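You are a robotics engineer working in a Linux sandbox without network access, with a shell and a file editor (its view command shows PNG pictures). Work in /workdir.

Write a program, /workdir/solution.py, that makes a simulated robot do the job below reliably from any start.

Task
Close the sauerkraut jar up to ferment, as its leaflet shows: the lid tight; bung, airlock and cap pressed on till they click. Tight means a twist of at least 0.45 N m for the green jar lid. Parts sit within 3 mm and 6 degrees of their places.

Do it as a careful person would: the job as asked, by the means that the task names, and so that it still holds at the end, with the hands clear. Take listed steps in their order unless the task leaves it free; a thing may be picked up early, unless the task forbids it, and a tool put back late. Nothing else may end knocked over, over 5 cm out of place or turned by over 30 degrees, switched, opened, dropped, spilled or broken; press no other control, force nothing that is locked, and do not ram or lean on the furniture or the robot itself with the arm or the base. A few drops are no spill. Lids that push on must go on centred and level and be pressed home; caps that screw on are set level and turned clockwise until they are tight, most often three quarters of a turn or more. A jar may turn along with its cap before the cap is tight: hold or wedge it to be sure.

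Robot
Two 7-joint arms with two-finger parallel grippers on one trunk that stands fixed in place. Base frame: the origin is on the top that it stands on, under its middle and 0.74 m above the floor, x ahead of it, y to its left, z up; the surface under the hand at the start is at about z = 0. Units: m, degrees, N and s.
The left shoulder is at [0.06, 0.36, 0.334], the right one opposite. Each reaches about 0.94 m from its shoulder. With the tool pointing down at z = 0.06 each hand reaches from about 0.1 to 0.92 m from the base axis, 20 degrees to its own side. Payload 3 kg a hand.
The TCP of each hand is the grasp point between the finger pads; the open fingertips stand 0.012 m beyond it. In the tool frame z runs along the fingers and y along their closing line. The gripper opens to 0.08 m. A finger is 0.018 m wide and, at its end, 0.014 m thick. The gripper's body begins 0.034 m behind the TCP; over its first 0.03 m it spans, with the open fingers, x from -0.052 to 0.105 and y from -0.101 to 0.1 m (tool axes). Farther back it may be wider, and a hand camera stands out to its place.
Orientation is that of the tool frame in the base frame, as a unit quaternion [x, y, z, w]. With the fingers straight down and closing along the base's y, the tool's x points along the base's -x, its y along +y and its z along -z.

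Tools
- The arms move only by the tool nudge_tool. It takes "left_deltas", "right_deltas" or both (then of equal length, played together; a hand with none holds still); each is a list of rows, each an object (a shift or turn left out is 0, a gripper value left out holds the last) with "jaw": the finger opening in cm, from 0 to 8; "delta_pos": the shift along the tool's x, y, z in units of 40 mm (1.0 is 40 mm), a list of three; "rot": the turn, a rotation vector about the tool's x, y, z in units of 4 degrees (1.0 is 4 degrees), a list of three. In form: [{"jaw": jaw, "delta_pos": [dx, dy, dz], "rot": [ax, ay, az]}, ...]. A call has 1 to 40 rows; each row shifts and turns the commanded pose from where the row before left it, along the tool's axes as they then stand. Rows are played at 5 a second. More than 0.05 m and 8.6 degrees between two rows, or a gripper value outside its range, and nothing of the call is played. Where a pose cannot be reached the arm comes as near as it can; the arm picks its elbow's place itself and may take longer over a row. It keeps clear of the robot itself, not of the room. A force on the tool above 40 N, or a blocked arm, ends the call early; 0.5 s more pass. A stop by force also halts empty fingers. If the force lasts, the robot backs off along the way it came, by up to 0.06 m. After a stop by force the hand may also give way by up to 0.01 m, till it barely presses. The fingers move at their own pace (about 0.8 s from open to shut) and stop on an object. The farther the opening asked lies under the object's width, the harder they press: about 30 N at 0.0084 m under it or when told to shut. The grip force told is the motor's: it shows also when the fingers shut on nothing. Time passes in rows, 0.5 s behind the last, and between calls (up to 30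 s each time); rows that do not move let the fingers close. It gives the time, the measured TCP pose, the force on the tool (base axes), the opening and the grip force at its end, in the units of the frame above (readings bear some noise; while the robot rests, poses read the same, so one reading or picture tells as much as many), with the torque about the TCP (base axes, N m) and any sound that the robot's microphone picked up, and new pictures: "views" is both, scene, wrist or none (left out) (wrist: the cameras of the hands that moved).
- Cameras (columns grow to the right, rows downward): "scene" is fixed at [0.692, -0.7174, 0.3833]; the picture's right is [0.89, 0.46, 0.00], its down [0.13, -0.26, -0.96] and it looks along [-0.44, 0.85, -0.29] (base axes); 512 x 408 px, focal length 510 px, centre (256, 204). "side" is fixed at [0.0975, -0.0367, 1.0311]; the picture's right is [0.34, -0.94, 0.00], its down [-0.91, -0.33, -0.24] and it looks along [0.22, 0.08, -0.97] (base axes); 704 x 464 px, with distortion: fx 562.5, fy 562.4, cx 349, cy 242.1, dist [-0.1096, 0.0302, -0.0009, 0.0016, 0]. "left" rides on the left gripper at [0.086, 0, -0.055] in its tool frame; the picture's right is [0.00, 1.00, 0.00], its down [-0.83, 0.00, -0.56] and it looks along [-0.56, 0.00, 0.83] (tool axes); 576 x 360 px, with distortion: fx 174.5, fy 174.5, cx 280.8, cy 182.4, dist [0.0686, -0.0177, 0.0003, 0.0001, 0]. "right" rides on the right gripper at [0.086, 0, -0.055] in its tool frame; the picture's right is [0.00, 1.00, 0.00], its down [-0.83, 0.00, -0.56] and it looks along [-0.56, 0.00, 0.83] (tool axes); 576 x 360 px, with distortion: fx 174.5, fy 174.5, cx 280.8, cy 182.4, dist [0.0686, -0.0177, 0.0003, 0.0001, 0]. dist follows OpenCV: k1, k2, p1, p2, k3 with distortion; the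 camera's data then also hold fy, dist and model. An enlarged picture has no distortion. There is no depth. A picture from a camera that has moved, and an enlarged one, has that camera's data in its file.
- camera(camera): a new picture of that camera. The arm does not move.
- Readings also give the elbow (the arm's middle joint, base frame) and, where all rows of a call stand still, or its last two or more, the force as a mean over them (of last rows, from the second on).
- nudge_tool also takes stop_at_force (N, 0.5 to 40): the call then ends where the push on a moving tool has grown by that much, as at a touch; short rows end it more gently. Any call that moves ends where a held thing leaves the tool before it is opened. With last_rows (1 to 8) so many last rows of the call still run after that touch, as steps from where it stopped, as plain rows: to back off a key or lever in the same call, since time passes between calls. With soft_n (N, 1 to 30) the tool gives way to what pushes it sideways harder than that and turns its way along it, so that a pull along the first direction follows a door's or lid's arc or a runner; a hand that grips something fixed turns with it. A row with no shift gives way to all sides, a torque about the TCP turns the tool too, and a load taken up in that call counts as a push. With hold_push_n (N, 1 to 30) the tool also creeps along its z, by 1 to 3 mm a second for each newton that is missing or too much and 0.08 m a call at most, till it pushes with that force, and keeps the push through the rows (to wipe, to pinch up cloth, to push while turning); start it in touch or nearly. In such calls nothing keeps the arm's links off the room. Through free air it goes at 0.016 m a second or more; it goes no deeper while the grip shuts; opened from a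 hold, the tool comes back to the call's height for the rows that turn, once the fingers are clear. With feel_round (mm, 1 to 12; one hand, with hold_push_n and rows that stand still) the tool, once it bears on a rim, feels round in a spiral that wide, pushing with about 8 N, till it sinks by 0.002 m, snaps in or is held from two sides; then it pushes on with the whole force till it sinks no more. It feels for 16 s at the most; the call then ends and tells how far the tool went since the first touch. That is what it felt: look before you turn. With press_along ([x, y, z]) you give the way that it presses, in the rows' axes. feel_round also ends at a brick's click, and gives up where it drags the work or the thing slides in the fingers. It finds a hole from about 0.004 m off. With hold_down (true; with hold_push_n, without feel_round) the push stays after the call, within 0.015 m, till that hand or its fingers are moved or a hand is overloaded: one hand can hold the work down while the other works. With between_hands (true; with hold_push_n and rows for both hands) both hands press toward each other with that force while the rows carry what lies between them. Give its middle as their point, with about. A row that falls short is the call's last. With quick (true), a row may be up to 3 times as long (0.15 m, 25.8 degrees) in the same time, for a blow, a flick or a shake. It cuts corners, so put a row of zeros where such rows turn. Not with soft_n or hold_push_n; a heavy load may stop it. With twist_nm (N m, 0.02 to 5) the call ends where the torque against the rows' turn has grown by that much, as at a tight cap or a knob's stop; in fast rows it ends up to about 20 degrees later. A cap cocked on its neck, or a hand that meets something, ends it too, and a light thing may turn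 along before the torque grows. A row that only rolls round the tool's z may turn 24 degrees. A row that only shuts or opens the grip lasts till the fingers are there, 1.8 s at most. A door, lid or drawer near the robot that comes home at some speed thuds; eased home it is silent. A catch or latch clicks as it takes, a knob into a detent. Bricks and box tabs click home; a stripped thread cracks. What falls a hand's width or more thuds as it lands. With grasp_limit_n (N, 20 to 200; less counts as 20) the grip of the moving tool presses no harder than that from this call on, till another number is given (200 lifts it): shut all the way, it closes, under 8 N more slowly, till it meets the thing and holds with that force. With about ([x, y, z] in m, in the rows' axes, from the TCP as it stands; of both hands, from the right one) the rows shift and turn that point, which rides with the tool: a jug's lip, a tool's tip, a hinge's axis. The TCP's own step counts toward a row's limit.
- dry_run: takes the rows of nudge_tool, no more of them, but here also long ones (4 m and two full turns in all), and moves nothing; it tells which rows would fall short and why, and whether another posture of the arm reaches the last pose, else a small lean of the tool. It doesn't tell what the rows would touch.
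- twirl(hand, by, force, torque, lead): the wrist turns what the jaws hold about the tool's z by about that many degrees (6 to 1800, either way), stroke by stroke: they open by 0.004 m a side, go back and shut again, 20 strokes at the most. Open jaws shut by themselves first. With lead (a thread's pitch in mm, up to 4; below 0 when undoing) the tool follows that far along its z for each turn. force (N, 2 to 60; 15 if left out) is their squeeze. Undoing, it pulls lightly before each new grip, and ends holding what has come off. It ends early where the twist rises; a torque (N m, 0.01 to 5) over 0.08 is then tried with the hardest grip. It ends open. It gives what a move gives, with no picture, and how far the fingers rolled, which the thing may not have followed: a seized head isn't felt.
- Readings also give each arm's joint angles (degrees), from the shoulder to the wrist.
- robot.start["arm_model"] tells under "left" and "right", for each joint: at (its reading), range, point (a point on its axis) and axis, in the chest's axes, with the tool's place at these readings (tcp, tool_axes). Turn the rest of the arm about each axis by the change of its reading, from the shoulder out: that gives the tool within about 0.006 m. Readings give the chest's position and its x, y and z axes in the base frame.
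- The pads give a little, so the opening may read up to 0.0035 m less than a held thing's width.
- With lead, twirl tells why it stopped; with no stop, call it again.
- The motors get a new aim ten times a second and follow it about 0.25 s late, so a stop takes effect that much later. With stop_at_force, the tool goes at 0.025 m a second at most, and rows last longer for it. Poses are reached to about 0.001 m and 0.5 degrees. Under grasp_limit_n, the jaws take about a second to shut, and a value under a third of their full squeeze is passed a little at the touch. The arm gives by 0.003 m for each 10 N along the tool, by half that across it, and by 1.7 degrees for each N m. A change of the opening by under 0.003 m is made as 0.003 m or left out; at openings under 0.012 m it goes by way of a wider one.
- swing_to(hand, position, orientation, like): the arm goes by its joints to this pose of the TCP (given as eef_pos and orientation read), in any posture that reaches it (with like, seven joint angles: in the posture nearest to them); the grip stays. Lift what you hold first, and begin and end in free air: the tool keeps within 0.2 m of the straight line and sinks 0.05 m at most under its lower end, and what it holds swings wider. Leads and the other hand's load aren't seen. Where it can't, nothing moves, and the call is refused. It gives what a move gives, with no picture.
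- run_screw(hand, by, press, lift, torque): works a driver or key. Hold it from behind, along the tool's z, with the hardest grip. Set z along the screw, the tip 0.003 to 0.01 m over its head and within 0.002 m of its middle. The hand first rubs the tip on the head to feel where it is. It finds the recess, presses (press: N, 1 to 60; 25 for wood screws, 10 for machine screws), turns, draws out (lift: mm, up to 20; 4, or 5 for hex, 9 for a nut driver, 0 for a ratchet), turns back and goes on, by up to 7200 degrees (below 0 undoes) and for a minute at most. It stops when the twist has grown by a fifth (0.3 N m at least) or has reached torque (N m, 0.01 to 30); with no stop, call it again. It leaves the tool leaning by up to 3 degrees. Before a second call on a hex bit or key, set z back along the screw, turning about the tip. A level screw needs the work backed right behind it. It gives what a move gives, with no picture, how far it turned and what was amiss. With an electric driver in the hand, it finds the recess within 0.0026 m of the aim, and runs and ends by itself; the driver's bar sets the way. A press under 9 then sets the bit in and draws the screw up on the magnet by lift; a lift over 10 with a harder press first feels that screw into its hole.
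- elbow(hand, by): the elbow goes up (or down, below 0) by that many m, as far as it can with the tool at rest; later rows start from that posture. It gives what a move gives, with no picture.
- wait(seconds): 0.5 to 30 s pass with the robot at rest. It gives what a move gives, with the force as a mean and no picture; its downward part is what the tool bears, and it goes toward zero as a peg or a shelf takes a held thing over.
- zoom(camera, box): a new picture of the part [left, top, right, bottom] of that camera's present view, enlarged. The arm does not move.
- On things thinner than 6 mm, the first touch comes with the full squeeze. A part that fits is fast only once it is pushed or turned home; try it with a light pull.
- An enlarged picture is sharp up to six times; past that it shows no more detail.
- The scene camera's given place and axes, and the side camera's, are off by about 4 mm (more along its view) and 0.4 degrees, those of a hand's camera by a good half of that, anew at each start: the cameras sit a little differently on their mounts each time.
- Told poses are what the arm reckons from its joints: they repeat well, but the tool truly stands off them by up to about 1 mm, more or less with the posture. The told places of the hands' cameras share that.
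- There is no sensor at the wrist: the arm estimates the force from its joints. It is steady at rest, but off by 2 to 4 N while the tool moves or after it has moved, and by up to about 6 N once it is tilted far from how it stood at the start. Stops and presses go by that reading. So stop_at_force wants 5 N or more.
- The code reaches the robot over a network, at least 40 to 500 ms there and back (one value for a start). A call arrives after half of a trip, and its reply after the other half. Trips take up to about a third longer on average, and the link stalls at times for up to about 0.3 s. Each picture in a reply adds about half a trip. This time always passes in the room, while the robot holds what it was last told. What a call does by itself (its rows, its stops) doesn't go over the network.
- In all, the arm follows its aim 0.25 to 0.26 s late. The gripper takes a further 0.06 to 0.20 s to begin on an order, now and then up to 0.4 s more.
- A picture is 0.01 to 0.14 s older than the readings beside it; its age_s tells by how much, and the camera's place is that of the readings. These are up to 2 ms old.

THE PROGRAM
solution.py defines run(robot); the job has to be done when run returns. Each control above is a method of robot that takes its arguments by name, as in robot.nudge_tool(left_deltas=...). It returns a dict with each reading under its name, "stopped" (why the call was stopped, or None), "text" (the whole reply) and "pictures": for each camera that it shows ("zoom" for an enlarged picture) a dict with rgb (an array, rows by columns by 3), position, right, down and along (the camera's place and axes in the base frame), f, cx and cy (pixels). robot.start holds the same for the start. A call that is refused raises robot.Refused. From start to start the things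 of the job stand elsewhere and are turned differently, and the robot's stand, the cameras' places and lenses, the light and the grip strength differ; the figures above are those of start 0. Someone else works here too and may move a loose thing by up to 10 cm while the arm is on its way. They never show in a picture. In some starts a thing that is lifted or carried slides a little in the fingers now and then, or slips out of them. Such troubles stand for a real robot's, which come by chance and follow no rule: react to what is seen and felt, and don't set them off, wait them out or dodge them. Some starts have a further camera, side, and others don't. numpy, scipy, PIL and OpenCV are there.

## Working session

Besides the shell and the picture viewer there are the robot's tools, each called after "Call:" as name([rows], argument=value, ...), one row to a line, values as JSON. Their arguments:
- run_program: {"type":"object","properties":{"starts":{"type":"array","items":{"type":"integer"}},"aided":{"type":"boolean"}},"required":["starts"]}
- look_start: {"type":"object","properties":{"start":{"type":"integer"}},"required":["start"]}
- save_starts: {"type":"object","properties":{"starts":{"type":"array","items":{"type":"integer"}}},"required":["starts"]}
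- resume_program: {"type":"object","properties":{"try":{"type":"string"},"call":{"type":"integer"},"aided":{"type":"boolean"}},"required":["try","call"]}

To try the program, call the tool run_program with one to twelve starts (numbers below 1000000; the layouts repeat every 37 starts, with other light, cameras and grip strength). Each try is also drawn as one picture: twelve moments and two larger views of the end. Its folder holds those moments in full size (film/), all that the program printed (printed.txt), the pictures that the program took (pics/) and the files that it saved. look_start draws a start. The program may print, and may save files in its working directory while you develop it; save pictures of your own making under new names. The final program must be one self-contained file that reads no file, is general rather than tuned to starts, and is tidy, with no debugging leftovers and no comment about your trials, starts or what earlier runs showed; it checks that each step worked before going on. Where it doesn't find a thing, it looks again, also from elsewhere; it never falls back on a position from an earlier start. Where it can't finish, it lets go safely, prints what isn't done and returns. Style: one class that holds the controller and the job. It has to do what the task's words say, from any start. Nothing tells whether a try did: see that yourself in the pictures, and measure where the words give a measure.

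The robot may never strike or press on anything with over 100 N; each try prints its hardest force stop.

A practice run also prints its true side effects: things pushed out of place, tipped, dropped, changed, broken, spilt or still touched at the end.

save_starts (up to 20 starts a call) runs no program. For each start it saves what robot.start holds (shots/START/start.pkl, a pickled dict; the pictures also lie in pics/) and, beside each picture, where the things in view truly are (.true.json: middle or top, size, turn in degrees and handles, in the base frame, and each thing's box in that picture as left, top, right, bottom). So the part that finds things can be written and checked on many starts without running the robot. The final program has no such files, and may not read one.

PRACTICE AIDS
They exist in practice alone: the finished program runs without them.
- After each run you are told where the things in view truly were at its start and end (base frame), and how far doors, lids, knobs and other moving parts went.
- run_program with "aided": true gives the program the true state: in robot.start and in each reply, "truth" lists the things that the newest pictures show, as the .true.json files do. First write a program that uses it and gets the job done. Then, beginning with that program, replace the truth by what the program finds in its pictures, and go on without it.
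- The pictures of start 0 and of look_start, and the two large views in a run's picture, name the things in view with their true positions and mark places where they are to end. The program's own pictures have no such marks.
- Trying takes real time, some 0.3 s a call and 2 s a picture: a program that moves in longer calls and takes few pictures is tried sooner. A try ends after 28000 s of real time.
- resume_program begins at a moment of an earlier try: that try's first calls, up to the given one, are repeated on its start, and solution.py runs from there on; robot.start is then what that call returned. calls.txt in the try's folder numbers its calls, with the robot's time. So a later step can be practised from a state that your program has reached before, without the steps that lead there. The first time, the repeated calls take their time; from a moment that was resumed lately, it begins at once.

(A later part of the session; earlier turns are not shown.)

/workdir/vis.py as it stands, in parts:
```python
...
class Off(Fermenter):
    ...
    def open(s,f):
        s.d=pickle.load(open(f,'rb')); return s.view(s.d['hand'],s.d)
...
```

```bash
cd /workdir && sed -n 860,1260p solution.py
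```

```text
    def view(self, hand, shot):
        rgb = np.float32(shot['rgb'])
        view = SimpleNamespace(hand=hand, eye=self.eye(hand), focal=shot['f'], rgb=rgb,
                               centre=np.array([shot['cx'], shot['cy']]), field=edge_field(rgb),
                               free=np.ones(rgb.shape[:2], np.float32))
        view.paper = np.zeros_like(view.free)
        if 'leaflet' in self.poses:
            view.paper = silhouette(view, SHAPES['leaflet'], self.poses['leaflet'])
        view.free[:3] = view.free[-3:] = view.free[:, :3] = view.free[:, -3:] = 0
        for box in BLINDS:
            corners = np.transpose(grid(*box)) / 1000 + self.opening(hand) / 2 * Y
            for side in (1, -1):
                pixels = project(view, carry(self.tool(hand), corners * [1, side, 1]))[0]
                cv2.fillConvexPoly(view.free, cv2.convexHull(np.int32(pixels)), 0)
        return view

    def edges(self, view, name, pose):
        """The points and tangents of a thing's edges that would show at that pose."""
        shape, eye = SHAPES[name], view.eye[:3, 3]
        if shape.table is None:
            points, tangents = wire_edges(np.stack([shape.face, np.roll(shape.face, 1, 0)], 1), 40)
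        else:
            points, tangents = round_edges(shape, local(pose, eye))
        points, tangents = carry(pose, points), tangents @ pose[:3, :3].T
        steps = np.arange(0.004, 0.16, 0.004)
        sights = points[:, None] + steps[:, None] * unit(eye - points)[:, None]
        seen = sample(view.free, project(view, points)[0][None])[0] > 0.99
        for other, place in self.placed().items():
            if other != name and seen.any() and SHAPES[other].table is not None:
                seen[seen] = distance(SHAPES[other], local(place, sights[seen])).min(1) > -0.0005
        return points[seen], tangents[seen]

    def placed(self):
        """The poses of all things, the one in the hand included."""
        if not self.load:
            return self.poses
        return {**self.poses, self.load.name: self.tool(self.load.hand) @ self.load.pose}

    # ----- Finding things -----

    def likely_places(self, view, name, middle, radius, level):
        """Upright poses around a point at which the picture shows a thing's colour and size."""
        shape = SHAPES[name]
        x, y, yaw = grid(*[np.arange(-radius, radius, shape.spacing)] * 2, shape.yaws)
        near = np.hypot(x, y) < radius
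        poses = shift(np.c_[x + middle[0], y + middle[1], 0 * x + level][near]) @ turn(Z, yaw[near])
        like, scores = likeness(view, self.wood[view.hand], shape.colour), 0
        corner = np.array(like.shape[::-1]) - 1
        for points, sign in ((shape.within, 1), (shape.around, -1)):
            pixels = np.clip(project(view, carry(poses, points))[0], 0, corner)
            values = np.where(view.free > 0, like, -0.6)[tuple(pixels.astype(int).T[::-1])]
            scores = scores + sign * values.mean(0) / 2
        middles = middle_of(name, poses)
        probes = middles * [1, 1, 0] + Z * (level + BOARD * (0.5 if 'board' in name else 1.2))
        for other, place in self.poses.items():
            if other != name and not {name, other} <= set(self.stack):
                scores[distance(SHAPES[other], local(place, probes)) < -0.002] = -1
        for _ in range(4):
            best = scores.argmax()
            if scores[best] < 0.25:
                break
            yield poses[best]
            scores[np.linalg.norm(middles - middles[best], axis=1) < shape.reach] = -1

    def resting_poses(self, name, middle, level, spacing=15):
        """The ways in which a thing can lie on that level."""
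        shape = SHAPES[name]
        return [shift([*middle[:2], level + height]) @ turn(Z, heading) @ turn(Y, tilt)
                @ shift(-shape.middle) for tilt, height in shape.rests
                for heading in np.arange(0, 360, spacing / max(np.sin(np.radians(tilt)), 0.01))]

    def best_matches(self, view, name, guesses, like, area):
        """The first few and the most telling of the guesses, each shifted to where it fits best."""
        shape, matches = SHAPES[name], []
        lines = view.field / (np.linalg.norm(view.field, axis=-1, keepdims=True) + 1)
        clues = shrink(np.dstack([like, lines * view.free[..., None]]))
        for guess in guesses:
            pixels, _, _, doubled = edge_normals(view, *self.edges(view, name, guess))
            marks = np.dstack([silhouette(view, shape, guess) / area, np.zeros_like(lines)])
            marks[pixels[:, 1].astype(int), pixels[:, 0].astype(int), 1:] = doubled / 130
            score, move = slide(view, clues, shrink(marks), middle_of(name, guess),
                                0.015 + shape.reach / 10)
            matches.append((score, move @ guess))
        ranked = sorted(matches[3:], key=lambda match: -match[0])
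        return [pose for _, pose in matches[:3] + ranked[:6]]

    def best_fit(self, view, name, guesses, slack):
        """The pose that explains the picture best, with how well its edges and its colour show.

        slack is in mm and degrees, along the base's axes, or the tool's for a thing in the hand."""
        shape, slack = SHAPES[name], np.array(slack) / [1000, 1000, 1000, 1, 1, 1]
        like = likeness(view, self.wood[view.hand], shape.colour)
        held = bool(self.load) and self.load.name == name
        axes = self.tool(view.hand)[:3, :3] if held else np.eye(3)
        area = max(silhouette(view, shape, guesses[0]).sum(), 50)
        if not held:
            guesses = [guesses[0]] + self.best_matches(view, name, guesses, like, area)
        widest, fits = int(np.clip(np.sqrt(area) / 12, 5, 14)), []
        for start in guesses:
            pose, support = fit_edges(view, lambda pose: self.edges(view, name, pose), start,
                                      shape.middle, slack, (widest, widest // 2 + 1, 3), axes)
            mask = silhouette(view, shape, pose) * view.free
            cover = (like * mask).sum()
            strayed = (30 * np.linalg.norm(middle_of(name, pose) - middle_of(name, guesses[0]))
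                       + 0.015 * angle_between(pose[:3, 2], guesses[0][:3, 2]))
            merit = cover / area + (support - 0.4).sum() / 100 - held * strayed
            fits.append((merit, support.mean(), cover / max(mask.sum(), 50), pose))
        _, support, fill, pose = max(fits, key=lambda fit: fit[0])
        return pose, support, fill

    def look_at(self, hand, name, guesses, slack, enough=0.6):
        """A thing's pose from an enlarged picture of it; None if it is not near these guesses.

        enough is the share of its edges that has to show; with None, its colour counts too."""
        view = self.picture(hand, middle_of(name, guesses[0]), SHAPES[name].reach + 0.012)
        pose, support, fill = self.best_fit(view, name, guesses, slack)
        return pose if support > (enough or 0.72 - fill / 5) else None

    def calibrate(self, hand):
        """Finds where the camera truly sits by its view of the fingers."""
        tool, (points, tangents) = self.tool(hand), pad_edges(self.opening(hand))
        view = self.picture(hand, tool[:3, 3], 0.058)
        pose, support = max(
            (fit_edges(view, lambda pose: (carry(pose, points), tangents @ pose[:3, :3].T), guess,
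                       np.zeros(3), [0.02] * 3 + [0.01] * 3, (14, 7, 3))
             for guess in tool @ shift(np.transpose(grid(*[[-0.003, 0, 0.003]] * 3)))),
            key=lambda fit: fit[1].mean())
        if support.mean() < 0.65:
            raise self.Trouble(f'the {hand} camera does not show the fingers')
        self.camera[hand] = shift(-local(tool, pose[:3, 3])) @ self.camera[hand]

    def overview(self, hand, spot):
        """A wide picture from high over a spot."""
        self.stand_back(hand, spot, 0.5, (80,), (-20, 0, 20), (20,))
        if hand not in self.wood:
            self.calibrate(hand)
        view = self.picture(hand, spot + 0.06 * X, 0.36)
        if hand not in self.wood:
            table = np.transpose(grid(np.arange(0.14, 0.5, 0.01), np.arange(-0.5, 0.6, 0.01), [0]))
            pixels = project(view, table)[0][None]
            seen = sample(view.free, pixels) > 0.99
            self.wood[hand] = np.median(sample(view.rgb, pixels)[seen], 0)
        return view

    def search_areas(self, name, spot):
        """Where a thing may be in a wide picture of a spot: middles, radii and levels."""
        if name == 'stand':
            return [(pose[:3, 3], 0.075, BOARD) for other, pose in self.poses.items()
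                    if other == 'small board']
        if name in self.stack:
            return [(spot, 0.3, self.poses[name][2, 3])]
        areas = [(spot, 0.42 if name == 'leaflet' else 0.3, 0)]
        if 'lid' in self.stack:
            areas.append((self.poses['lid'][:3, 3], 0.05, self.poses['lid'][2, 3] + 0.022))
        return areas

    def search(self, view, name, spot):
        """Tries the likely places of a thing in a wide picture; gives its pose or None."""
        loose = name in STEPS and name not in self.stack
        slack = (8, 8, 5, 10, 10, 10) if loose else (20, 20, 1, 0.2, 0.2, 5)
        enough = 0.6 if name in self.stack else None
        for middle, radius, level in self.search_areas(name, spot):
            for place in self.likely_places(view, name, middle, radius, level):
                lying = loose and self.resting_poses(name, place[:3, 3], level + BOARD / 2)
                pose = self.look_at(view.hand, name, lying or [place], slack, enough)
                if pose is not None and not (loose and self.in_jar(name, pose)):
                    return pose
        return None

    def in_jar(self, name, pose):
        """Whether a pose lies inside the jar, whose glass can look like a clear part."""
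        jar = self.poses.get('jar')
        return jar is not None and distance(SHAPES['jar'], local(jar, middle_of(name, pose))) < 0

    def survey(self):
        """Looks from one lookout after another till every thing is found."""
        for hand, *spot in LOOKOUTS:
            spot = np.array([*spot, 0])
            try:
                view = self.overview(hand, spot)
            except self.Trouble:
                continue
            for name in SHAPES:
                if name not in self.poses:
                    pose = self.search(view, name, spot)
                    if pose is not None:
                        self.poses[name] = pose
            if len(self.poses) == len(SHAPES) and len(self.wood) == 2:
                break
        missing = [name for name in ('leaflet', 'jar', *STEPS) if name not in self.poses]
        if missing:
            raise self.Trouble('not found: ' + ', '.join(missing))
        self.stack, self.unseen_height = ['jar'], 0

    def find_again(self, name):
        """Looks for a thing that is not where it was, first from over its last place."""
        last = self.poses[name][:3, 3] * [1, 1, 0]
        spots = sorted((np.array([*spot, 0]) for _, *spot in LOOKOUTS),
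                       key=lambda spot: np.linalg.norm(spot - last))
        for spot in [last] + spots:
            hand = self.load.hand if self.load else self.nearest_hands(spot)[0]
            try:
                pose = self.search(self.overview(hand, spot), name, spot)
            except self.Trouble:
                continue
            if pose is not None:
                return self.note(name, pose)
        raise self.Trouble(f'the {name} is nowhere to be seen')

    def note(self, name, pose):
        """Takes a thing's new pose; the jar and all that is on it shift together."""
        if name in self.stack:
            move = shift(middle_of(name, pose) - middle_of(name, self.poses[name]))
            self.poses.update({other: move @ self.poses[other] for other in self.stack})
        self.poses[name] = pose

    def nearest_hands(self, point):
        return sorted(HANDS, key=lambda hand: np.linalg.norm(point - SHOULDER[hand]))

    def inspect(self, name):
        """Takes a close, slanting look at a loose part, along its axis if it lies."""
        span = 0.17 + SHAPES[name].radius
        for _ in range(3):
            pose = self.poses[name]
            middle = middle_of(name, pose)
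            headings = np.arange(0, 360, 20)
            if abs(pose[2, 2]) < 0.7:
                headings = np.degrees(np.arctan2(pose[1, 2], pose[0, 2])) + np.add.outer(
                    [0, 180], [-40, -20, 0, 20, 40]).ravel()
            hand = self.nearest_hands(middle)[0]
            self.stand_back(hand, middle, span, (50, 62), headings, skip=(name,))
            guesses = [pose] + self.resting_poses(name, middle, underside(name, pose))
            pose = self.look_at(hand, name, guesses, (6, 6, 6, 12, 12, 12), None)
            if pose is not None:
                return self.note(name, pose)
            self.shunned[hand].append(self.joints(hand))
            self.find_again(name)
        raise self.Trouble(f'the {name} cannot be made out')


    # ----- Taking a part -----

    def seat(self, name, above=0):
        step = STEPS[name]
        return self.poses[step.host] @ shift(Z * (step.seat + above))

    def off_seat(self, name):
        """How far a part is beside its seat and above it, and how much it leans."""
        pose = np.linalg.inv(self.seat(name)) @ self.placed()[name]
        return np.hypot(*pose[:2, 3]), pose[2, 3], angle_between(pose[:3, 2], Z)

    def stack_top(self):
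        return max(self.poses[name][2, 3] + SHAPES[name].height for name in self.stack)

    def clear_height(self, name):
        """How far over its seat a part just clears the jar and all that is on it."""
        return self.stack_top() + 0.004 - self.seat(name)[2, 3]

    def ways_to_hold(self, name, pose, grips, opening):
        """The tool poses of grips all round a part's axis, and what their lack of room costs."""
        heading = np.degrees(np.arctan2(pose[1, 2], pose[0, 2]))
        frame = shift(pose[:3, 3]) @ turn(Z, heading) @ turn(Y, angle_between(pose[:3, 2], Z))
        tools = frame @ SPINS @ grips[:, None]
        spheres = hand_spheres(opening)
        room = (tools[..., 2, :3] @ spheres[:, :3].T + tools[..., 2, 3:] - spheres[:, 3]).min(-1)
        free = (room > 0) & (tools[..., 2, 2] < 0.1)
        room[~free] = -1
        room[free] = self.hand_room(tools[free], opening, (name,))
        return tools, np.where(room > 0.0003, 0.002 / (np.abs(room) + 0.001), np.inf)

    def grip_options(self, name, pose, goal):
        """For each hold, tilt and hand, the grip that has most room at a pose and at a goal."""
        reach = {hand: 16 * np.sum((pose[:3, 3] - SHOULDER[hand]) ** 2) for hand in HANDS}
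        for width, grips, tilts, costs in grips_on(name):
            puts, put_costs = self.ways_to_hold(name, goal, grips, width + 0.005)
            put_costs = np.maximum(put_costs, self.ways_to_hold(name, goal, grips, width)[1])
            for play, extra in ((0.012, 0), (0.005, 0.7)):
                opening = min(width + play, 0.08)
                takes, take_costs = self.ways_to_hold(name, pose, grips, opening)
                totals = costs + extra + take_costs.min(1) + put_costs.min(1) / 3
                for tilt in np.unique(tilts[np.isfinite(totals)]):
                    best = np.where(tilts == tilt, totals, np.inf).argmin()
                    for hand in HANDS:
                        yield SimpleNamespace(
                            hand=hand, width=width, opening=opening,
                            rank=totals[best] + reach[hand], cost=costs[best] + extra + reach[hand],
                            takes=takes[best], take_costs=take_costs[best],
                            puts=puts[best], put_costs=put_costs[best] / 3)

    def choose_grip(self, name, pose, goal, rise):
        """The best grip with which a hand can take a part and bring it down to a goal, or None."""
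        choices = []
        for grip in sorted(self.grip_options(name, pose, goal), key=lambda option: option.rank):
            if len(choices) == 8 or any(choice.cost < grip.rank + 2 for choice in choices):
                break
            ways_in = np.stack([shift(0.07 * way_out(grip.takes)) @ grip.takes, grip.takes], 1)
            ways_down = shift([Z * rise, Z * 0]) @ grip.puts[:, None]
            try:
                taking, spin, grip.joints = self.best_posture(
                    grip.hand, ways_in, grip.take_costs, PARKED)
                putting, _, _ = self.best_posture(grip.hand, ways_down, grip.put_costs, PARKED)
            except self.Trouble:
                continue
            grip.cost += taking + putting
            grip.pose = np.linalg.inv(pose) @ grip.takes[spin]
            choices.append(grip)
        return min(choices, key=lambda choice: choice.cost, default=None)

    def seating_grip(self, name, pose):
        loose = STEPS[name].loose
        return self.choose_grip(name, pose, self.seat(name, loose),
                                self.clear_height(name) + 0.025 - loose)

    def take(self, name, grip, tries):
        """Looks at a part once more, grips it and lifts it, for so many tries at its seat."""
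        hand = grip.hand
        self.park(OTHER[hand])
        if self.hand_room(arm_frames(hand, grip.joints)[0, 7], 0.08) < 0.012:
            self.set_jaws(hand, grip.opening)
        self.swing(hand, grip.joints)
        pose = self.look_at(hand, name, [self.poses[name]], (3, 3, 2, 3, 3, 3))
        if pose is None:
            raise self.Trouble(f'the {name} is not where it was')
        self.note(name, pose)
        tool = pose @ grip.pose
        if self.hand_room(tool, grip.opening, (name,)) < -0.002:
            raise self.Trouble(f'there is no room for the fingers at the {name}')
        self.set_jaws(hand, grip.opening)
        self.glide(hand, shift(0.035 * way_out(tool)) @ tool, 0.004, stop_at_force=7)
        if self.glide(hand, tool, 0.004, stop_at_force=7):
            self.glide(hand, tool, 0.002, stop_at_force=7)
        if np.linalg.norm(self.tool(hand)[:3, 3] - tool[:3, 3]) > 0.003:
            raise self.Trouble(f'the fingers met something on their way to the {name}')
        self.set_jaws(hand, 0, STEPS[name].grip)
        if not self.holds(hand, grip.width):
            self.set_jaws(hand, grip.opening)
            raise self.Trouble(f'the fingers did not close on the {name}')
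        self.hand = hand
        self.load = SimpleNamespace(hand=hand, name=name, pose=np.linalg.inv(grip.pose),
                                    width=grip.width, tries_left=tries)
        del self.poses[name]
        self.lift(hand, 0.07)

    def free_rests(self, name):
        """Poses at which a part can be let go just over open table, to stand or to lie.

        One that stands on its head need only be turned till it falls onto its side."""
        shape, now = SHAPES[name], self.placed()[name]
        x, y = grid(np.arange(0.3, 0.53, 0.02), np.arange(-0.42, 0.47, 0.02))
        spots = np.c_[x, y, 0 * x + BOARD / 2]
        room = np.min([distance(SHAPES[other], local(pose, spots))
                       for other, pose in self.poses.items() if other != name], 0)
        merits = np.minimum(room, 0.11) - np.linalg.norm(spots - now[:3, 3], axis=1) / 8
        merits[room < shape.reach + 0.01] = -np.inf
        ways = list(SPINS[::3] @ turn(Y, 105 if now[2, 2] < -0.9 else 90))
        ways += [np.eye(4)] * int(shape.rests[0][0] < 1)
        for _ in range(3):
            spot = spots[merits.argmax()]
            if np.isfinite(merits.max()):
                for pose in shift(spot) @ ways @ shift(-shape.middle):
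                    yield shift(Z * (DROP - underside(name, pose))) @ pose
            merits[np.linalg.norm(spots - spot, axis=1) < 0.09] = -np.inf

    def lay_anew(self, name):
        """Lays a part elsewhere, so that it can be gripped the way that its seat needs."""
        plans = []
        for rest in self.free_rests(name):
            first = self.choose_grip(name, self.poses[name], rest, 0.05)
            second = first and self.seating_grip(name, shift(Z * -DROP) @ rest)
            if second:
                plans.append((first.cost + second.cost, first, rest))
        if not plans:
            return self.drag(name)
        plans.sort(key=lambda plan: plan[0])
        self.take(name, plans[0][1], 0)
        self.put_down([rest for _, _, rest in plans])

    def drag(self, name):
        """Draws a part out to where a grip gets at it, with the shut fingertips on its top."""
        shape, pose = SHAPES[name], self.poses[name]
        if self.choose_grip(name, pose, pose, 0.05):
            raise self.Trouble(f'the {name} cannot be brought to its seat')
        moves = shift(np.vstack(ring([0.02, 0.04], 0, 8)))
        grips = [self.choose_grip(name, move @ pose, move @ pose, 0.05) for move in moves]
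        if not any(grips):
            raise self.Trouble(f'the {name} cannot be gripped as it lies')
        best = np.argmin([grip.cost if grip else np.inf for grip in grips])
        hand, way = grips[best].hand, unit(moves[best, :3, 3])
        top = middle_of(name, pose) - 0.011 * way
        top[2] = carry(pose, ring(*shape.profile.T))[..., 2].max() + 0.012
        tools = shift(top) @ np.vstack(SPINS @ POINTING_DOWN @ turn(Y, [0, 15, -15])[:, None])
        room = self.hand_room(tools, 0, (name,))
        costs = np.where(room > 0.002, 0.01 / np.abs(room) + 90 * (1 + tools[:, 2, 2]), np.inf)
        self.park(OTHER[hand])
        self.set_jaws(hand, 0.004)
        _, index, joints = self.best_posture(hand, shift([Z * 0.05, Z * 0]) @ tools[:, None], costs)
        self.swing(hand, joints)
        self.glide(hand, shift(Z * 0.006) @ tools[index], 0.004, stop_at_force=7)
        self.glide(hand, shift(Z * -0.006) @ tools[index], 0.001, stop_at_force=5)
        self.glide(hand, shift(0.036 * way - 0.0015 * Z) @ self.tool(hand), 0.002, stop_at_force=15)
        self.poses[name] = shift(0.025 * way) @ pose
```

```bash
cd /workdir && sed -n 1260,1641p solution.py
```

```text
        self.poses[name] = shift(0.025 * way) @ pose
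        self.glide(hand, shift(Z * 0.006) @ self.tool(hand), 0.001)
        self.lift(hand, 0.05)
        self.set_jaws(hand, 0.08)

    def pick(self, name):
        for _ in range(4):
            self.inspect(name)
            grip = self.seating_grip(name, self.poses[name])
            if grip:
                if grip.pose[2, 0] > BLIND:
                    self.hover(grip.hand)
                    self.check_host(grip.hand, STEPS[name].host)
                return self.take(name, grip, 3)
            self.lay_anew(name)
        raise self.Trouble(f'the {name} does not stay as it is laid')

    # ----- Putting it on -----

    def holding(self, goal):
        """The tool pose, turned as little as can be, that puts the load's axis on a goal's."""
        tool = self.tool(self.load.hand)
        held = tool @ self.load.pose
        return shift(goal[:3, 3]) @ swivel(held[:3, 2], goal[:3, 2]) @ shift(-held[:3, 3]) @ tool

    def carry_over(self, goal, rise):
        """Brings the load to that far above a goal, in a posture from which it can go down."""
        hand, name = self.load.hand, self.load.name
        grip, opening = np.linalg.inv(self.load.pose), self.load.width + 0.005
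        tools, costs = self.ways_to_hold(name, shift(Z * 0.004) @ goal, grip[None], opening)
        tracks = shift([Z * (rise - 0.004), Z * -0.004]) @ tools[0, :, None]
        self.swing(hand, self.best_posture(hand, tracks, costs[0])[2])

    def check_load(self):
        """Measures how the part sits between the fingers; it may have slid or swung in them."""
        hand, name = self.load.hand, self.load.name
        tool = self.tool(hand)
        squash = (self.opening(hand) + 0.0013) / self.load.width if name == 'bung' else 1
        frame = tool @ np.diag([1, squash, 1, 1])
        drop, swing = grid(np.arange(0, 0.018, 0.0035), (0, -12, 12))
        slides = shift(np.outer(drop, -tool[2, :3] * [1, 0, 1])) @ turn(Y, swing)
        pose = self.look_at(hand, name, frame @ slides @ self.load.pose, (3, 1, 3, 2, 8, 2), 0.5)
        if pose is None:
            raise self.Trouble(f'the {name} does not sit right in the fingers')
        self.load.pose = (np.linalg.inv(tool) @ pose @ np.linalg.inv(frame @ self.load.pose)
                          @ tool @ self.load.pose)

    def check_host(self, hand, host):
        """Measures the thing that a part goes on; looks for the jar if it has been moved."""
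        lean = 2 if host == 'body' else 0.3
        pose = self.look_at(hand, host, [self.poses[host]], (5, 5, 1.5, lean, lean, lean))
        if pose is None:
            self.shunned[hand].append(self.joints(hand))
            self.find_again([other for other in self.stack if SHAPES[other].radius > 0.03][-1])
            raise self.Trouble('the jar is not where it was')
        self.note(host, pose)

    def set_on(self, name):
        """Lines the load up over its seat, lowers it and lets it go.

        A push fit is lowered till it rests on its seat. Any other part is let go a hair above,
        since a bump would make what lies in the jar slide."""
        hand, step, clear = self.load.hand, STEPS[name], self.clear_height(name)
        lowest = -0.004 if step.press_jaws else step.loose + 0.0018
        self.carry_over(self.seat(name, step.loose), clear + 0.025 - step.loose)
        for offset in [0 * X, 0 * X, *ring(0.0013, 0, 4)[:, 0]]:
            self.check_load()
            if np.linalg.inv(self.load.pose)[2, 0] < BLIND + 0.1:
                self.check_host(hand, step.host)
            for _ in range(2):
                if self.glide(hand, self.holding(shift(offset) @ self.seat(name, clear)), 0.004,
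                              stop_at_force=7) and self.off_seat(name)[1] > clear + 0.002:
                    raise self.Trouble(f'the {name} met something over the jar')
            touched = self.glide(hand, self.holding(shift(offset) @ self.seat(name, lowest)),
                                 0.0018, stop_at_force=6)
            if step.press_jaws and not touched:
                raise self.Trouble(f'the {name} finds no seat')
            if not touched or self.off_seat(name)[1] < step.loose + 0.0028:
                self.stack.append(name)
                return self.let_go()
            self.glide(hand, self.holding(self.seat(name, clear + 0.025)), 0.006)
        raise self.Trouble(f'the {name} does not go down to its seat')

    def put_down(self, rests=None):
        """Lays the load on the table, at the first of the rests that the arm can bring it to."""
        hand, name = self.load.hand, self.load.name
        held = self.placed()[name]
        for rest in rests or sorted(self.free_rests(name),
                                    key=lambda rest: angle_between(rest[:3, 2], held[:3, 2])):
            try:
                self.carry_over(rest, 0.05)
            except self.Trouble:
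                if not self.load or self.reading['stopped']:
                    raise
                continue
            tool = self.holding(rest)
            depth = min(DROP + 0.002, self.hand_room(tool, self.load.width + 0.007) - 0.001)
            self.glide(hand, shift(Z * -depth) @ tool, 0.002, stop_at_force=6)
            self.let_go()
            self.poses[name][2, 3] -= underside(name, self.poses[name])
            return
        raise self.Trouble(f'there is no place to lay the {name} down')

    def let_go(self):
        hand, name = self.load.hand, self.load.name
        self.poses[name], width = self.placed()[name], self.load.width
        self.load = None
        self.set_jaws(hand, width + 0.007)
        self.lift(hand, 0.06)
        self.set_jaws(hand, 0.08)

    # ----- Pressing it home -----

    def upright(self, hand, point):
        """The tool pose at a point, pointing down and rolled as it is now."""
        tool = self.tool(hand)
        return shift(point) @ swivel(tool[:3, 2], -Z) @ shift(-tool[:3, 3]) @ tool

    def posture_over(self, hand, point):
        """A posture, with the hand pointing down, from which it can come down to a point."""
        tracks = shift([point + Z * 0.055, point]) @ (SPINS @ POINTING_DOWN)[:, None]
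        return self.best_posture(hand, tracks, np.zeros(len(tracks)))[2]

    def hover(self, hand):
        """Brings a hand, pointing down, over the jar and all that is on it."""
        top, tool = np.array([*self.poses['jar'][:2, 3], self.stack_top()]), self.tool(hand)
        if tool[2, 2] < -0.99 and np.linalg.norm(tool[:3, 3] - top - Z * 0.055) < 0.05:
            self.glide(hand, self.upright(hand, top + Z * 0.055))
        else:
            self.park(OTHER[hand])
            self.swing(hand, self.posture_over(hand, top))

    def seen_on_seat(self, hand, name):
        """Measures a part on the jar and its host, if need be from several sides."""
        self.hover(hand)
        roll = 60 * np.sign(self.roll_left(hand).sum())
        base = 'lid' if 'bung' in self.stack else 'jar'
        for _ in range(3):
            self.check_host(hand, STEPS[name].host if name == 'bell' else base)
            guesses = [self.seat(name, above) for above in (0, STEPS[name].loose)]
            slack = (4, 4, 0.5, 4, 4, 4) if name == 'bell' else (3, 3, 3, 4, 4, 4)
            pose = self.look_at(hand, name, guesses + [self.poses[name]], slack)
            if pose is not None:
                self.poses[name] = pose
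                return True
            self.roll(hand, roll)
        return False

    def sits_well(self, hand, name):
        """Whether a part that has been set on is where it has to be, or can be pressed there."""
        if not self.seen_on_seat(hand, name):
            return False
        beside, above, lean = self.off_seat(name)
        if name == 'bell':
            return above < 0.005
        if STEPS[name].press_jaws:
            return beside < 0.004 and lean < 15 and above < STEPS[name].loose + 0.004
        if name == 'lid':
            return beside < 0.0025 and lean < 6 and above < 0.01
        return beside < 0.012 and lean < 5 and above < 0.003

    def press(self, hand, name):
        """Presses a part home with both fingertips on its top."""
        top = top_of(name, self.poses[name]) + 0.012 * Z
        self.set_jaws(hand, STEPS[name].press_jaws)
        self.glide(hand, self.upright(hand, top + 0.004 * Z), 0.008, stop_at_force=8)
        self.glide(hand, self.upright(hand, top - 0.003 * Z), 0.001)
        self.bear_on(hand, 27 if name == 'seal' else 35)
        foot = self.tool(hand)[2, 3] - 0.012 - SHAPES[name].height
        self.lift_off(hand)
        if not self.clicked and (name != 'seal' or foot > self.seat(name)[2, 3] + 0.002):
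            raise self.Trouble(f'the {name} does not go home')

    def shove(self, hand, name, middle, off):
        """Shoves a part in the jar to the middle by closing the fingers loosely round it."""
        width, (x, y, _) = STEPS[name].holds[0, 1], off @ self.tool(hand)[:3, :3]
        roll, (back, ahead) = np.degrees(np.arctan2(y, x)) % 180 - 90, self.roll_left(hand)
        self.roll(hand, roll + 180 * (roll < back) - 180 * (roll > ahead))
        self.set_jaws(hand, width + 0.005 + 2 * max(np.linalg.norm(off), 0.003))
        for height in (0.025, 0.003, 0.003):
            self.glide(hand, self.upright(hand, middle + height * Z), 0.004, stop_at_force=7)
        self.set_jaws(hand, width + 0.0004)
        self.set_jaws(hand, width + 0.008)

    def draw_bell(self, hand, middle, off):
        """Draws the bell toward the middle of the tube that it hangs on, with one fingertip."""
        off = off * min(1, 0.004 / np.linalg.norm(off))
        fingertip = self.tool(hand)[:3, :3] @ [0, self.opening(hand) / 2 + 0.007, 0.012]
        touch = middle + off / 2 - fingertip
        self.glide(hand, self.upright(hand, touch + 0.03 * Z))
        self.glide(hand, self.upright(hand, touch + 0.014 * Z), 0.004, stop_at_force=7)
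        self.glide(hand, self.upright(hand, touch - 0.002 * Z), 0.0012, stop_at_force=5)
        if self.tool(hand)[2, 3] < touch[2] + 0.003:
            self.glide(hand, shift(Z * -0.001) @ self.tool(hand))
            self.glide(hand, shift(-off) @ self.tool(hand), 0.001)
        self.glide(hand, shift(Z * 0.015) @ self.tool(hand), 0.002)

    def centre(self, hand, name):
        """Brings a part that lies loose on its seat to the middle."""
        for limit in np.linspace(0.0018 if name == 'bell' else 0.0012, 0.0026, 5):
            middle = top_of(name, self.seat(name))
            off = (top_of(name, self.poses[name]) - middle) * [1, 1, 0]
            if np.linalg.norm(off) < limit:
                return
            if name == 'bell':
                self.draw_bell(hand, middle, off)
            else:
                self.shove(hand, name, middle, off)
            self.lift(hand, 0.04)
            self.set_jaws(hand, 0.08)
            if not self.seen_on_seat(hand, name):
                break
        raise self.Trouble(f'the {name} does not stay in the middle')

    # ----- The lid -----

    def roll(self, hand, degrees, lead=0):
        """Rolls the tool about its z, going down by lead a turn; tells how far it rolled."""
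        halfway, count = self.tool(hand) @ turn(Z, degrees / 2), int(abs(degrees) / 12) + 1
        step = degrees / count
        row = {'rot': [0, 0, step / 4], 'delta_pos': [0, 0, lead * step / 360 / 0.04]}
        self.play(hand, [row] * count)
        return degrees / 2 + turn_of(np.linalg.inv(halfway) @ self.tool(hand))[2]

    def roll_left(self, hand):
        """How far the wrist can still turn counter-clockwise and clockwise."""
        return np.sort((ROLL_RANGE - self.joints(hand)[6]) * JOINT_SIGN[hand][6])

    def over_lid(self, hand):
        """Brings the open fingers over the lid, with the wrist turned back for a stroke.

        The arm takes up a fresh posture each time, since the elbow wanders as the wrist rolls."""
        touch, stroke = self.poses['lid'][:3, 3] + LID_TOUCH * Z, self.thread_left + 90
        joints = self.posture_over(hand, touch + 0.005 * Z)
        joints[6] = np.clip(EASY_POSTURE[6] - JOINT_SIGN[hand][6] * stroke / 2, *ROLL_RANGE)
        self.swing(hand, joints)
        self.set_jaws(hand, LID_JAWS)
        self.glide(hand, self.upright(hand, touch + 0.025 * Z))

    def idle_twist(self, hand):
        """The twist that the arm reads in this posture as it rolls with nothing in its hand."""
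        twists = []
        for _ in range(8):
            self.roll(hand, 0.8)
            twists.append(self.twist(hand))
        return np.mean(twists[2:])

    def bear_on_lid(self, hand, push):
        """Stands both fingertips on the lid, near its rim, and pushes down to turn it by friction.

        Shutting them on its knob would jolt the jar and make what lies in it slide. The push
        also keeps the jar from rocking, and from turning along on the table."""
        touch = self.poses['lid'][:3, 3] + LID_TOUCH * Z
        self.glide(hand, self.upright(hand, touch + 0.003 * Z), 0.004, stop_at_force=7)
        self.glide(hand, self.upright(hand, touch), 0.001, stop_at_force=9)
        self.bear_on(hand, push)
        if abs(self.tool(hand)[2, 3] - touch[2]) > 0.005:
            raise self.Trouble('the fingertips do not stand on the lid')

    def leave_lid(self, hand):
        """Takes the hand off the lid and looks how high it stands."""
        self.poses['lid'] = self.seat('lid', PITCH * self.thread_left / 360)
        self.lift_off(hand)
        if not self.seen_on_seat(hand, 'lid'):
            raise self.Trouble('the lid is not on the jar')
        return self.off_seat('lid')[1]

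    def run_down(self, hand, push):
        """Turns the lid down its thread as far as the wrist goes, giving way between rolls."""
        self.bear_on_lid(hand, push)
        for _ in range(10):
            stroke = min(self.thread_left, self.roll_left(hand)[1], 35)
            if stroke < 4:
                return
            self.thread_left -= self.roll(hand, stroke, PITCH)
            if self.reading['stopped'] or self.lean_on(hand, push):
                return

    def twist_tight(self, hand, push):
        """Turns the lid on in small steps; tells whether the twist is enough.

        Single readings of the twist are rough, so the fewer there are, the more their mean has
        to pass what is needed."""
        idle, twists = self.idle_twist(hand), []
        self.bear_on_lid(hand, push)
        for _ in range(40):
            if self.roll_left(hand)[1] < -4 or self.lean_on(hand, push, 0.8 if twists else 2):
                break
            twists.append(self.twist(hand) - idle)
            if np.mean(twists[-3:]) < TIGHT / 2:
                twists = []
            if any(np.mean(twists[-count:]) > TIGHT + 0.3 / np.sqrt(count)
                   for count in range(3, len(twists) + 1)):
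                return True
            if len(twists) == 16:
                return np.mean(twists[4:]) > TIGHT
        return False

    def screw_on(self, hand):
        for push in np.linspace(24, 29, 8):
            self.over_lid(hand)
            tight = False
            if self.thread_left > 10:
                self.run_down(hand, 0.6 * push)
            else:
                tight = self.twist_tight(hand, push)
            height = self.leave_lid(hand)
            if tight and height < 0.002:
                return
            self.thread_left = np.clip(self.thread_left, *np.maximum(
                (height + np.array([-0.002, 0.003])) / PITCH * 360, 0))
        raise self.Trouble('the lid does not get tight')

    # ----- The job -----

    def add(self, name):
        """Does what is still to do for a part, whether it is loose, in the hand or on its seat."""
        if name not in self.stack:
            if self.load and not self.load.tries_left:
                self.put_down()
            if not self.load:
                self.pick(name)
            self.load.tries_left -= 1
            self.clicked, self.thread_left = False, THREAD
            self.set_on(name)
        if not self.sits_well(self.hand, name) and not self.clicked and self.thread_left >= THREAD:
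            self.stack.remove(name)
            raise self.Trouble(f'the {name} does not sit right')
        if name == 'lid':
            self.screw_on(self.hand)
        elif STEPS[name].press_jaws:
            self.press(self.hand, name)
        else:
            self.centre(self.hand, name)
        self.poses[name] = shift(self.seat(name)[:3, 3])

    def back_off(self):
        """After a mishap: lets go of all but the load, and lifts the hands clear."""
        for hand in HANDS:
            empty = not self.load or self.load.hand != hand
            self.shunned[hand].append(self.joints(hand))
            if empty and self.reading[f'{hand}_grip_force'] > 3:
                self.set_jaws(hand, self.opening(hand) + 0.008)
            if self.travel_room(hand, self.joints(hand)).min() < 0.015:
                self.lift(hand, 0.07)
            if empty and self.opening(hand) < 0.075:
                self.set_jaws(hand, 0.08)

    def persist(self, tries, action, *arguments):
        """Tries an action several times; gives None once it has worked, else what went wrong."""
        self.shunned, mishap = {hand: [] for hand in HANDS}, None
        for _ in range(tries):
            try:
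                if mishap:
                    self.back_off()
                return action(*arguments)
            except (self.Trouble, self.robot.Refused, ValueError, cv2.error) as trouble:
                mishap = trouble
        return mishap

    def withdraw(self):
        """Lays down what is still held and takes both hands away."""
        if self.load:
            self.put_down()
        for hand in HANDS:
            self.park(hand)

    def run(self):
        to_do = list(STEPS)
        mishap = self.persist(2, self.survey)
        while to_do and not mishap:
            mishap = self.persist(12, self.add, to_do[0])
            to_do = to_do[not mishap:]
        if mishap:
            print(f'Not done: {", ".join(to_do)}; {mishap}.')
            self.persist(2, self.back_off)
        if self.persist(4, self.withdraw):
            print('The hands could not be taken away.')


def run(robot):
    Fermenter(robot).run()
```

```bash
cd /workdir && cat mk.sh; ls src; grep -n -B3 "Taking a part" src/*.py | head; tail -c 120 src/e*.py | cat -A | tail -4
```

```text
#!/bin/bash
# mk.sh [extra dev files]: builds solution.py
cd /workdir; cat src/[a-z]_*.py "$@" > solution.py; python -c "import ast;ast.parse(open('solution.py').read())"
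a_head.py
b_arm.py
c_shapes.py
d_see.py
e_move.py
f_find.py
g_job.py
src/g_job.py-1-
src/g_job.py:2:    # ----- Taking a part -----
ar, np.inf)$
        self.park(OTHER[hand])$
        self.swing(hand, self.best_posture(hand, tools[:, None], costs)[2])$
$
```

```bash
cd /workdir && sed -i '1{/^$/d}' src/g_job.py && ./mk.sh && grep -n -B3 "Taking a part" solution.py && python - <<'E'
import re,ast
s=open('solution.py').read()
t=ast.parse(s)
names=[n.name for n in ast.walk(t) if isinstance(n,(ast.FunctionDef,ast.ClassDef))]
for n in t.body:
    if isinstance(n,ast.Assign):
        for x in ast.walk(n.targets[0]):
            if isinstance(x,ast.Name): names.append(x.id)
for n in names:
    if len(re.findall(r'\b'+n+r'\b',s))<2: print('unused',n)
E
cp solution.py solution_clean4.py
```

```text
1096-            self.find_again(name)
1097-        raise self.Trouble(f'the {name} cannot be made out')
1098-
1099:    # ----- Taking a part -----
unused __init__
```

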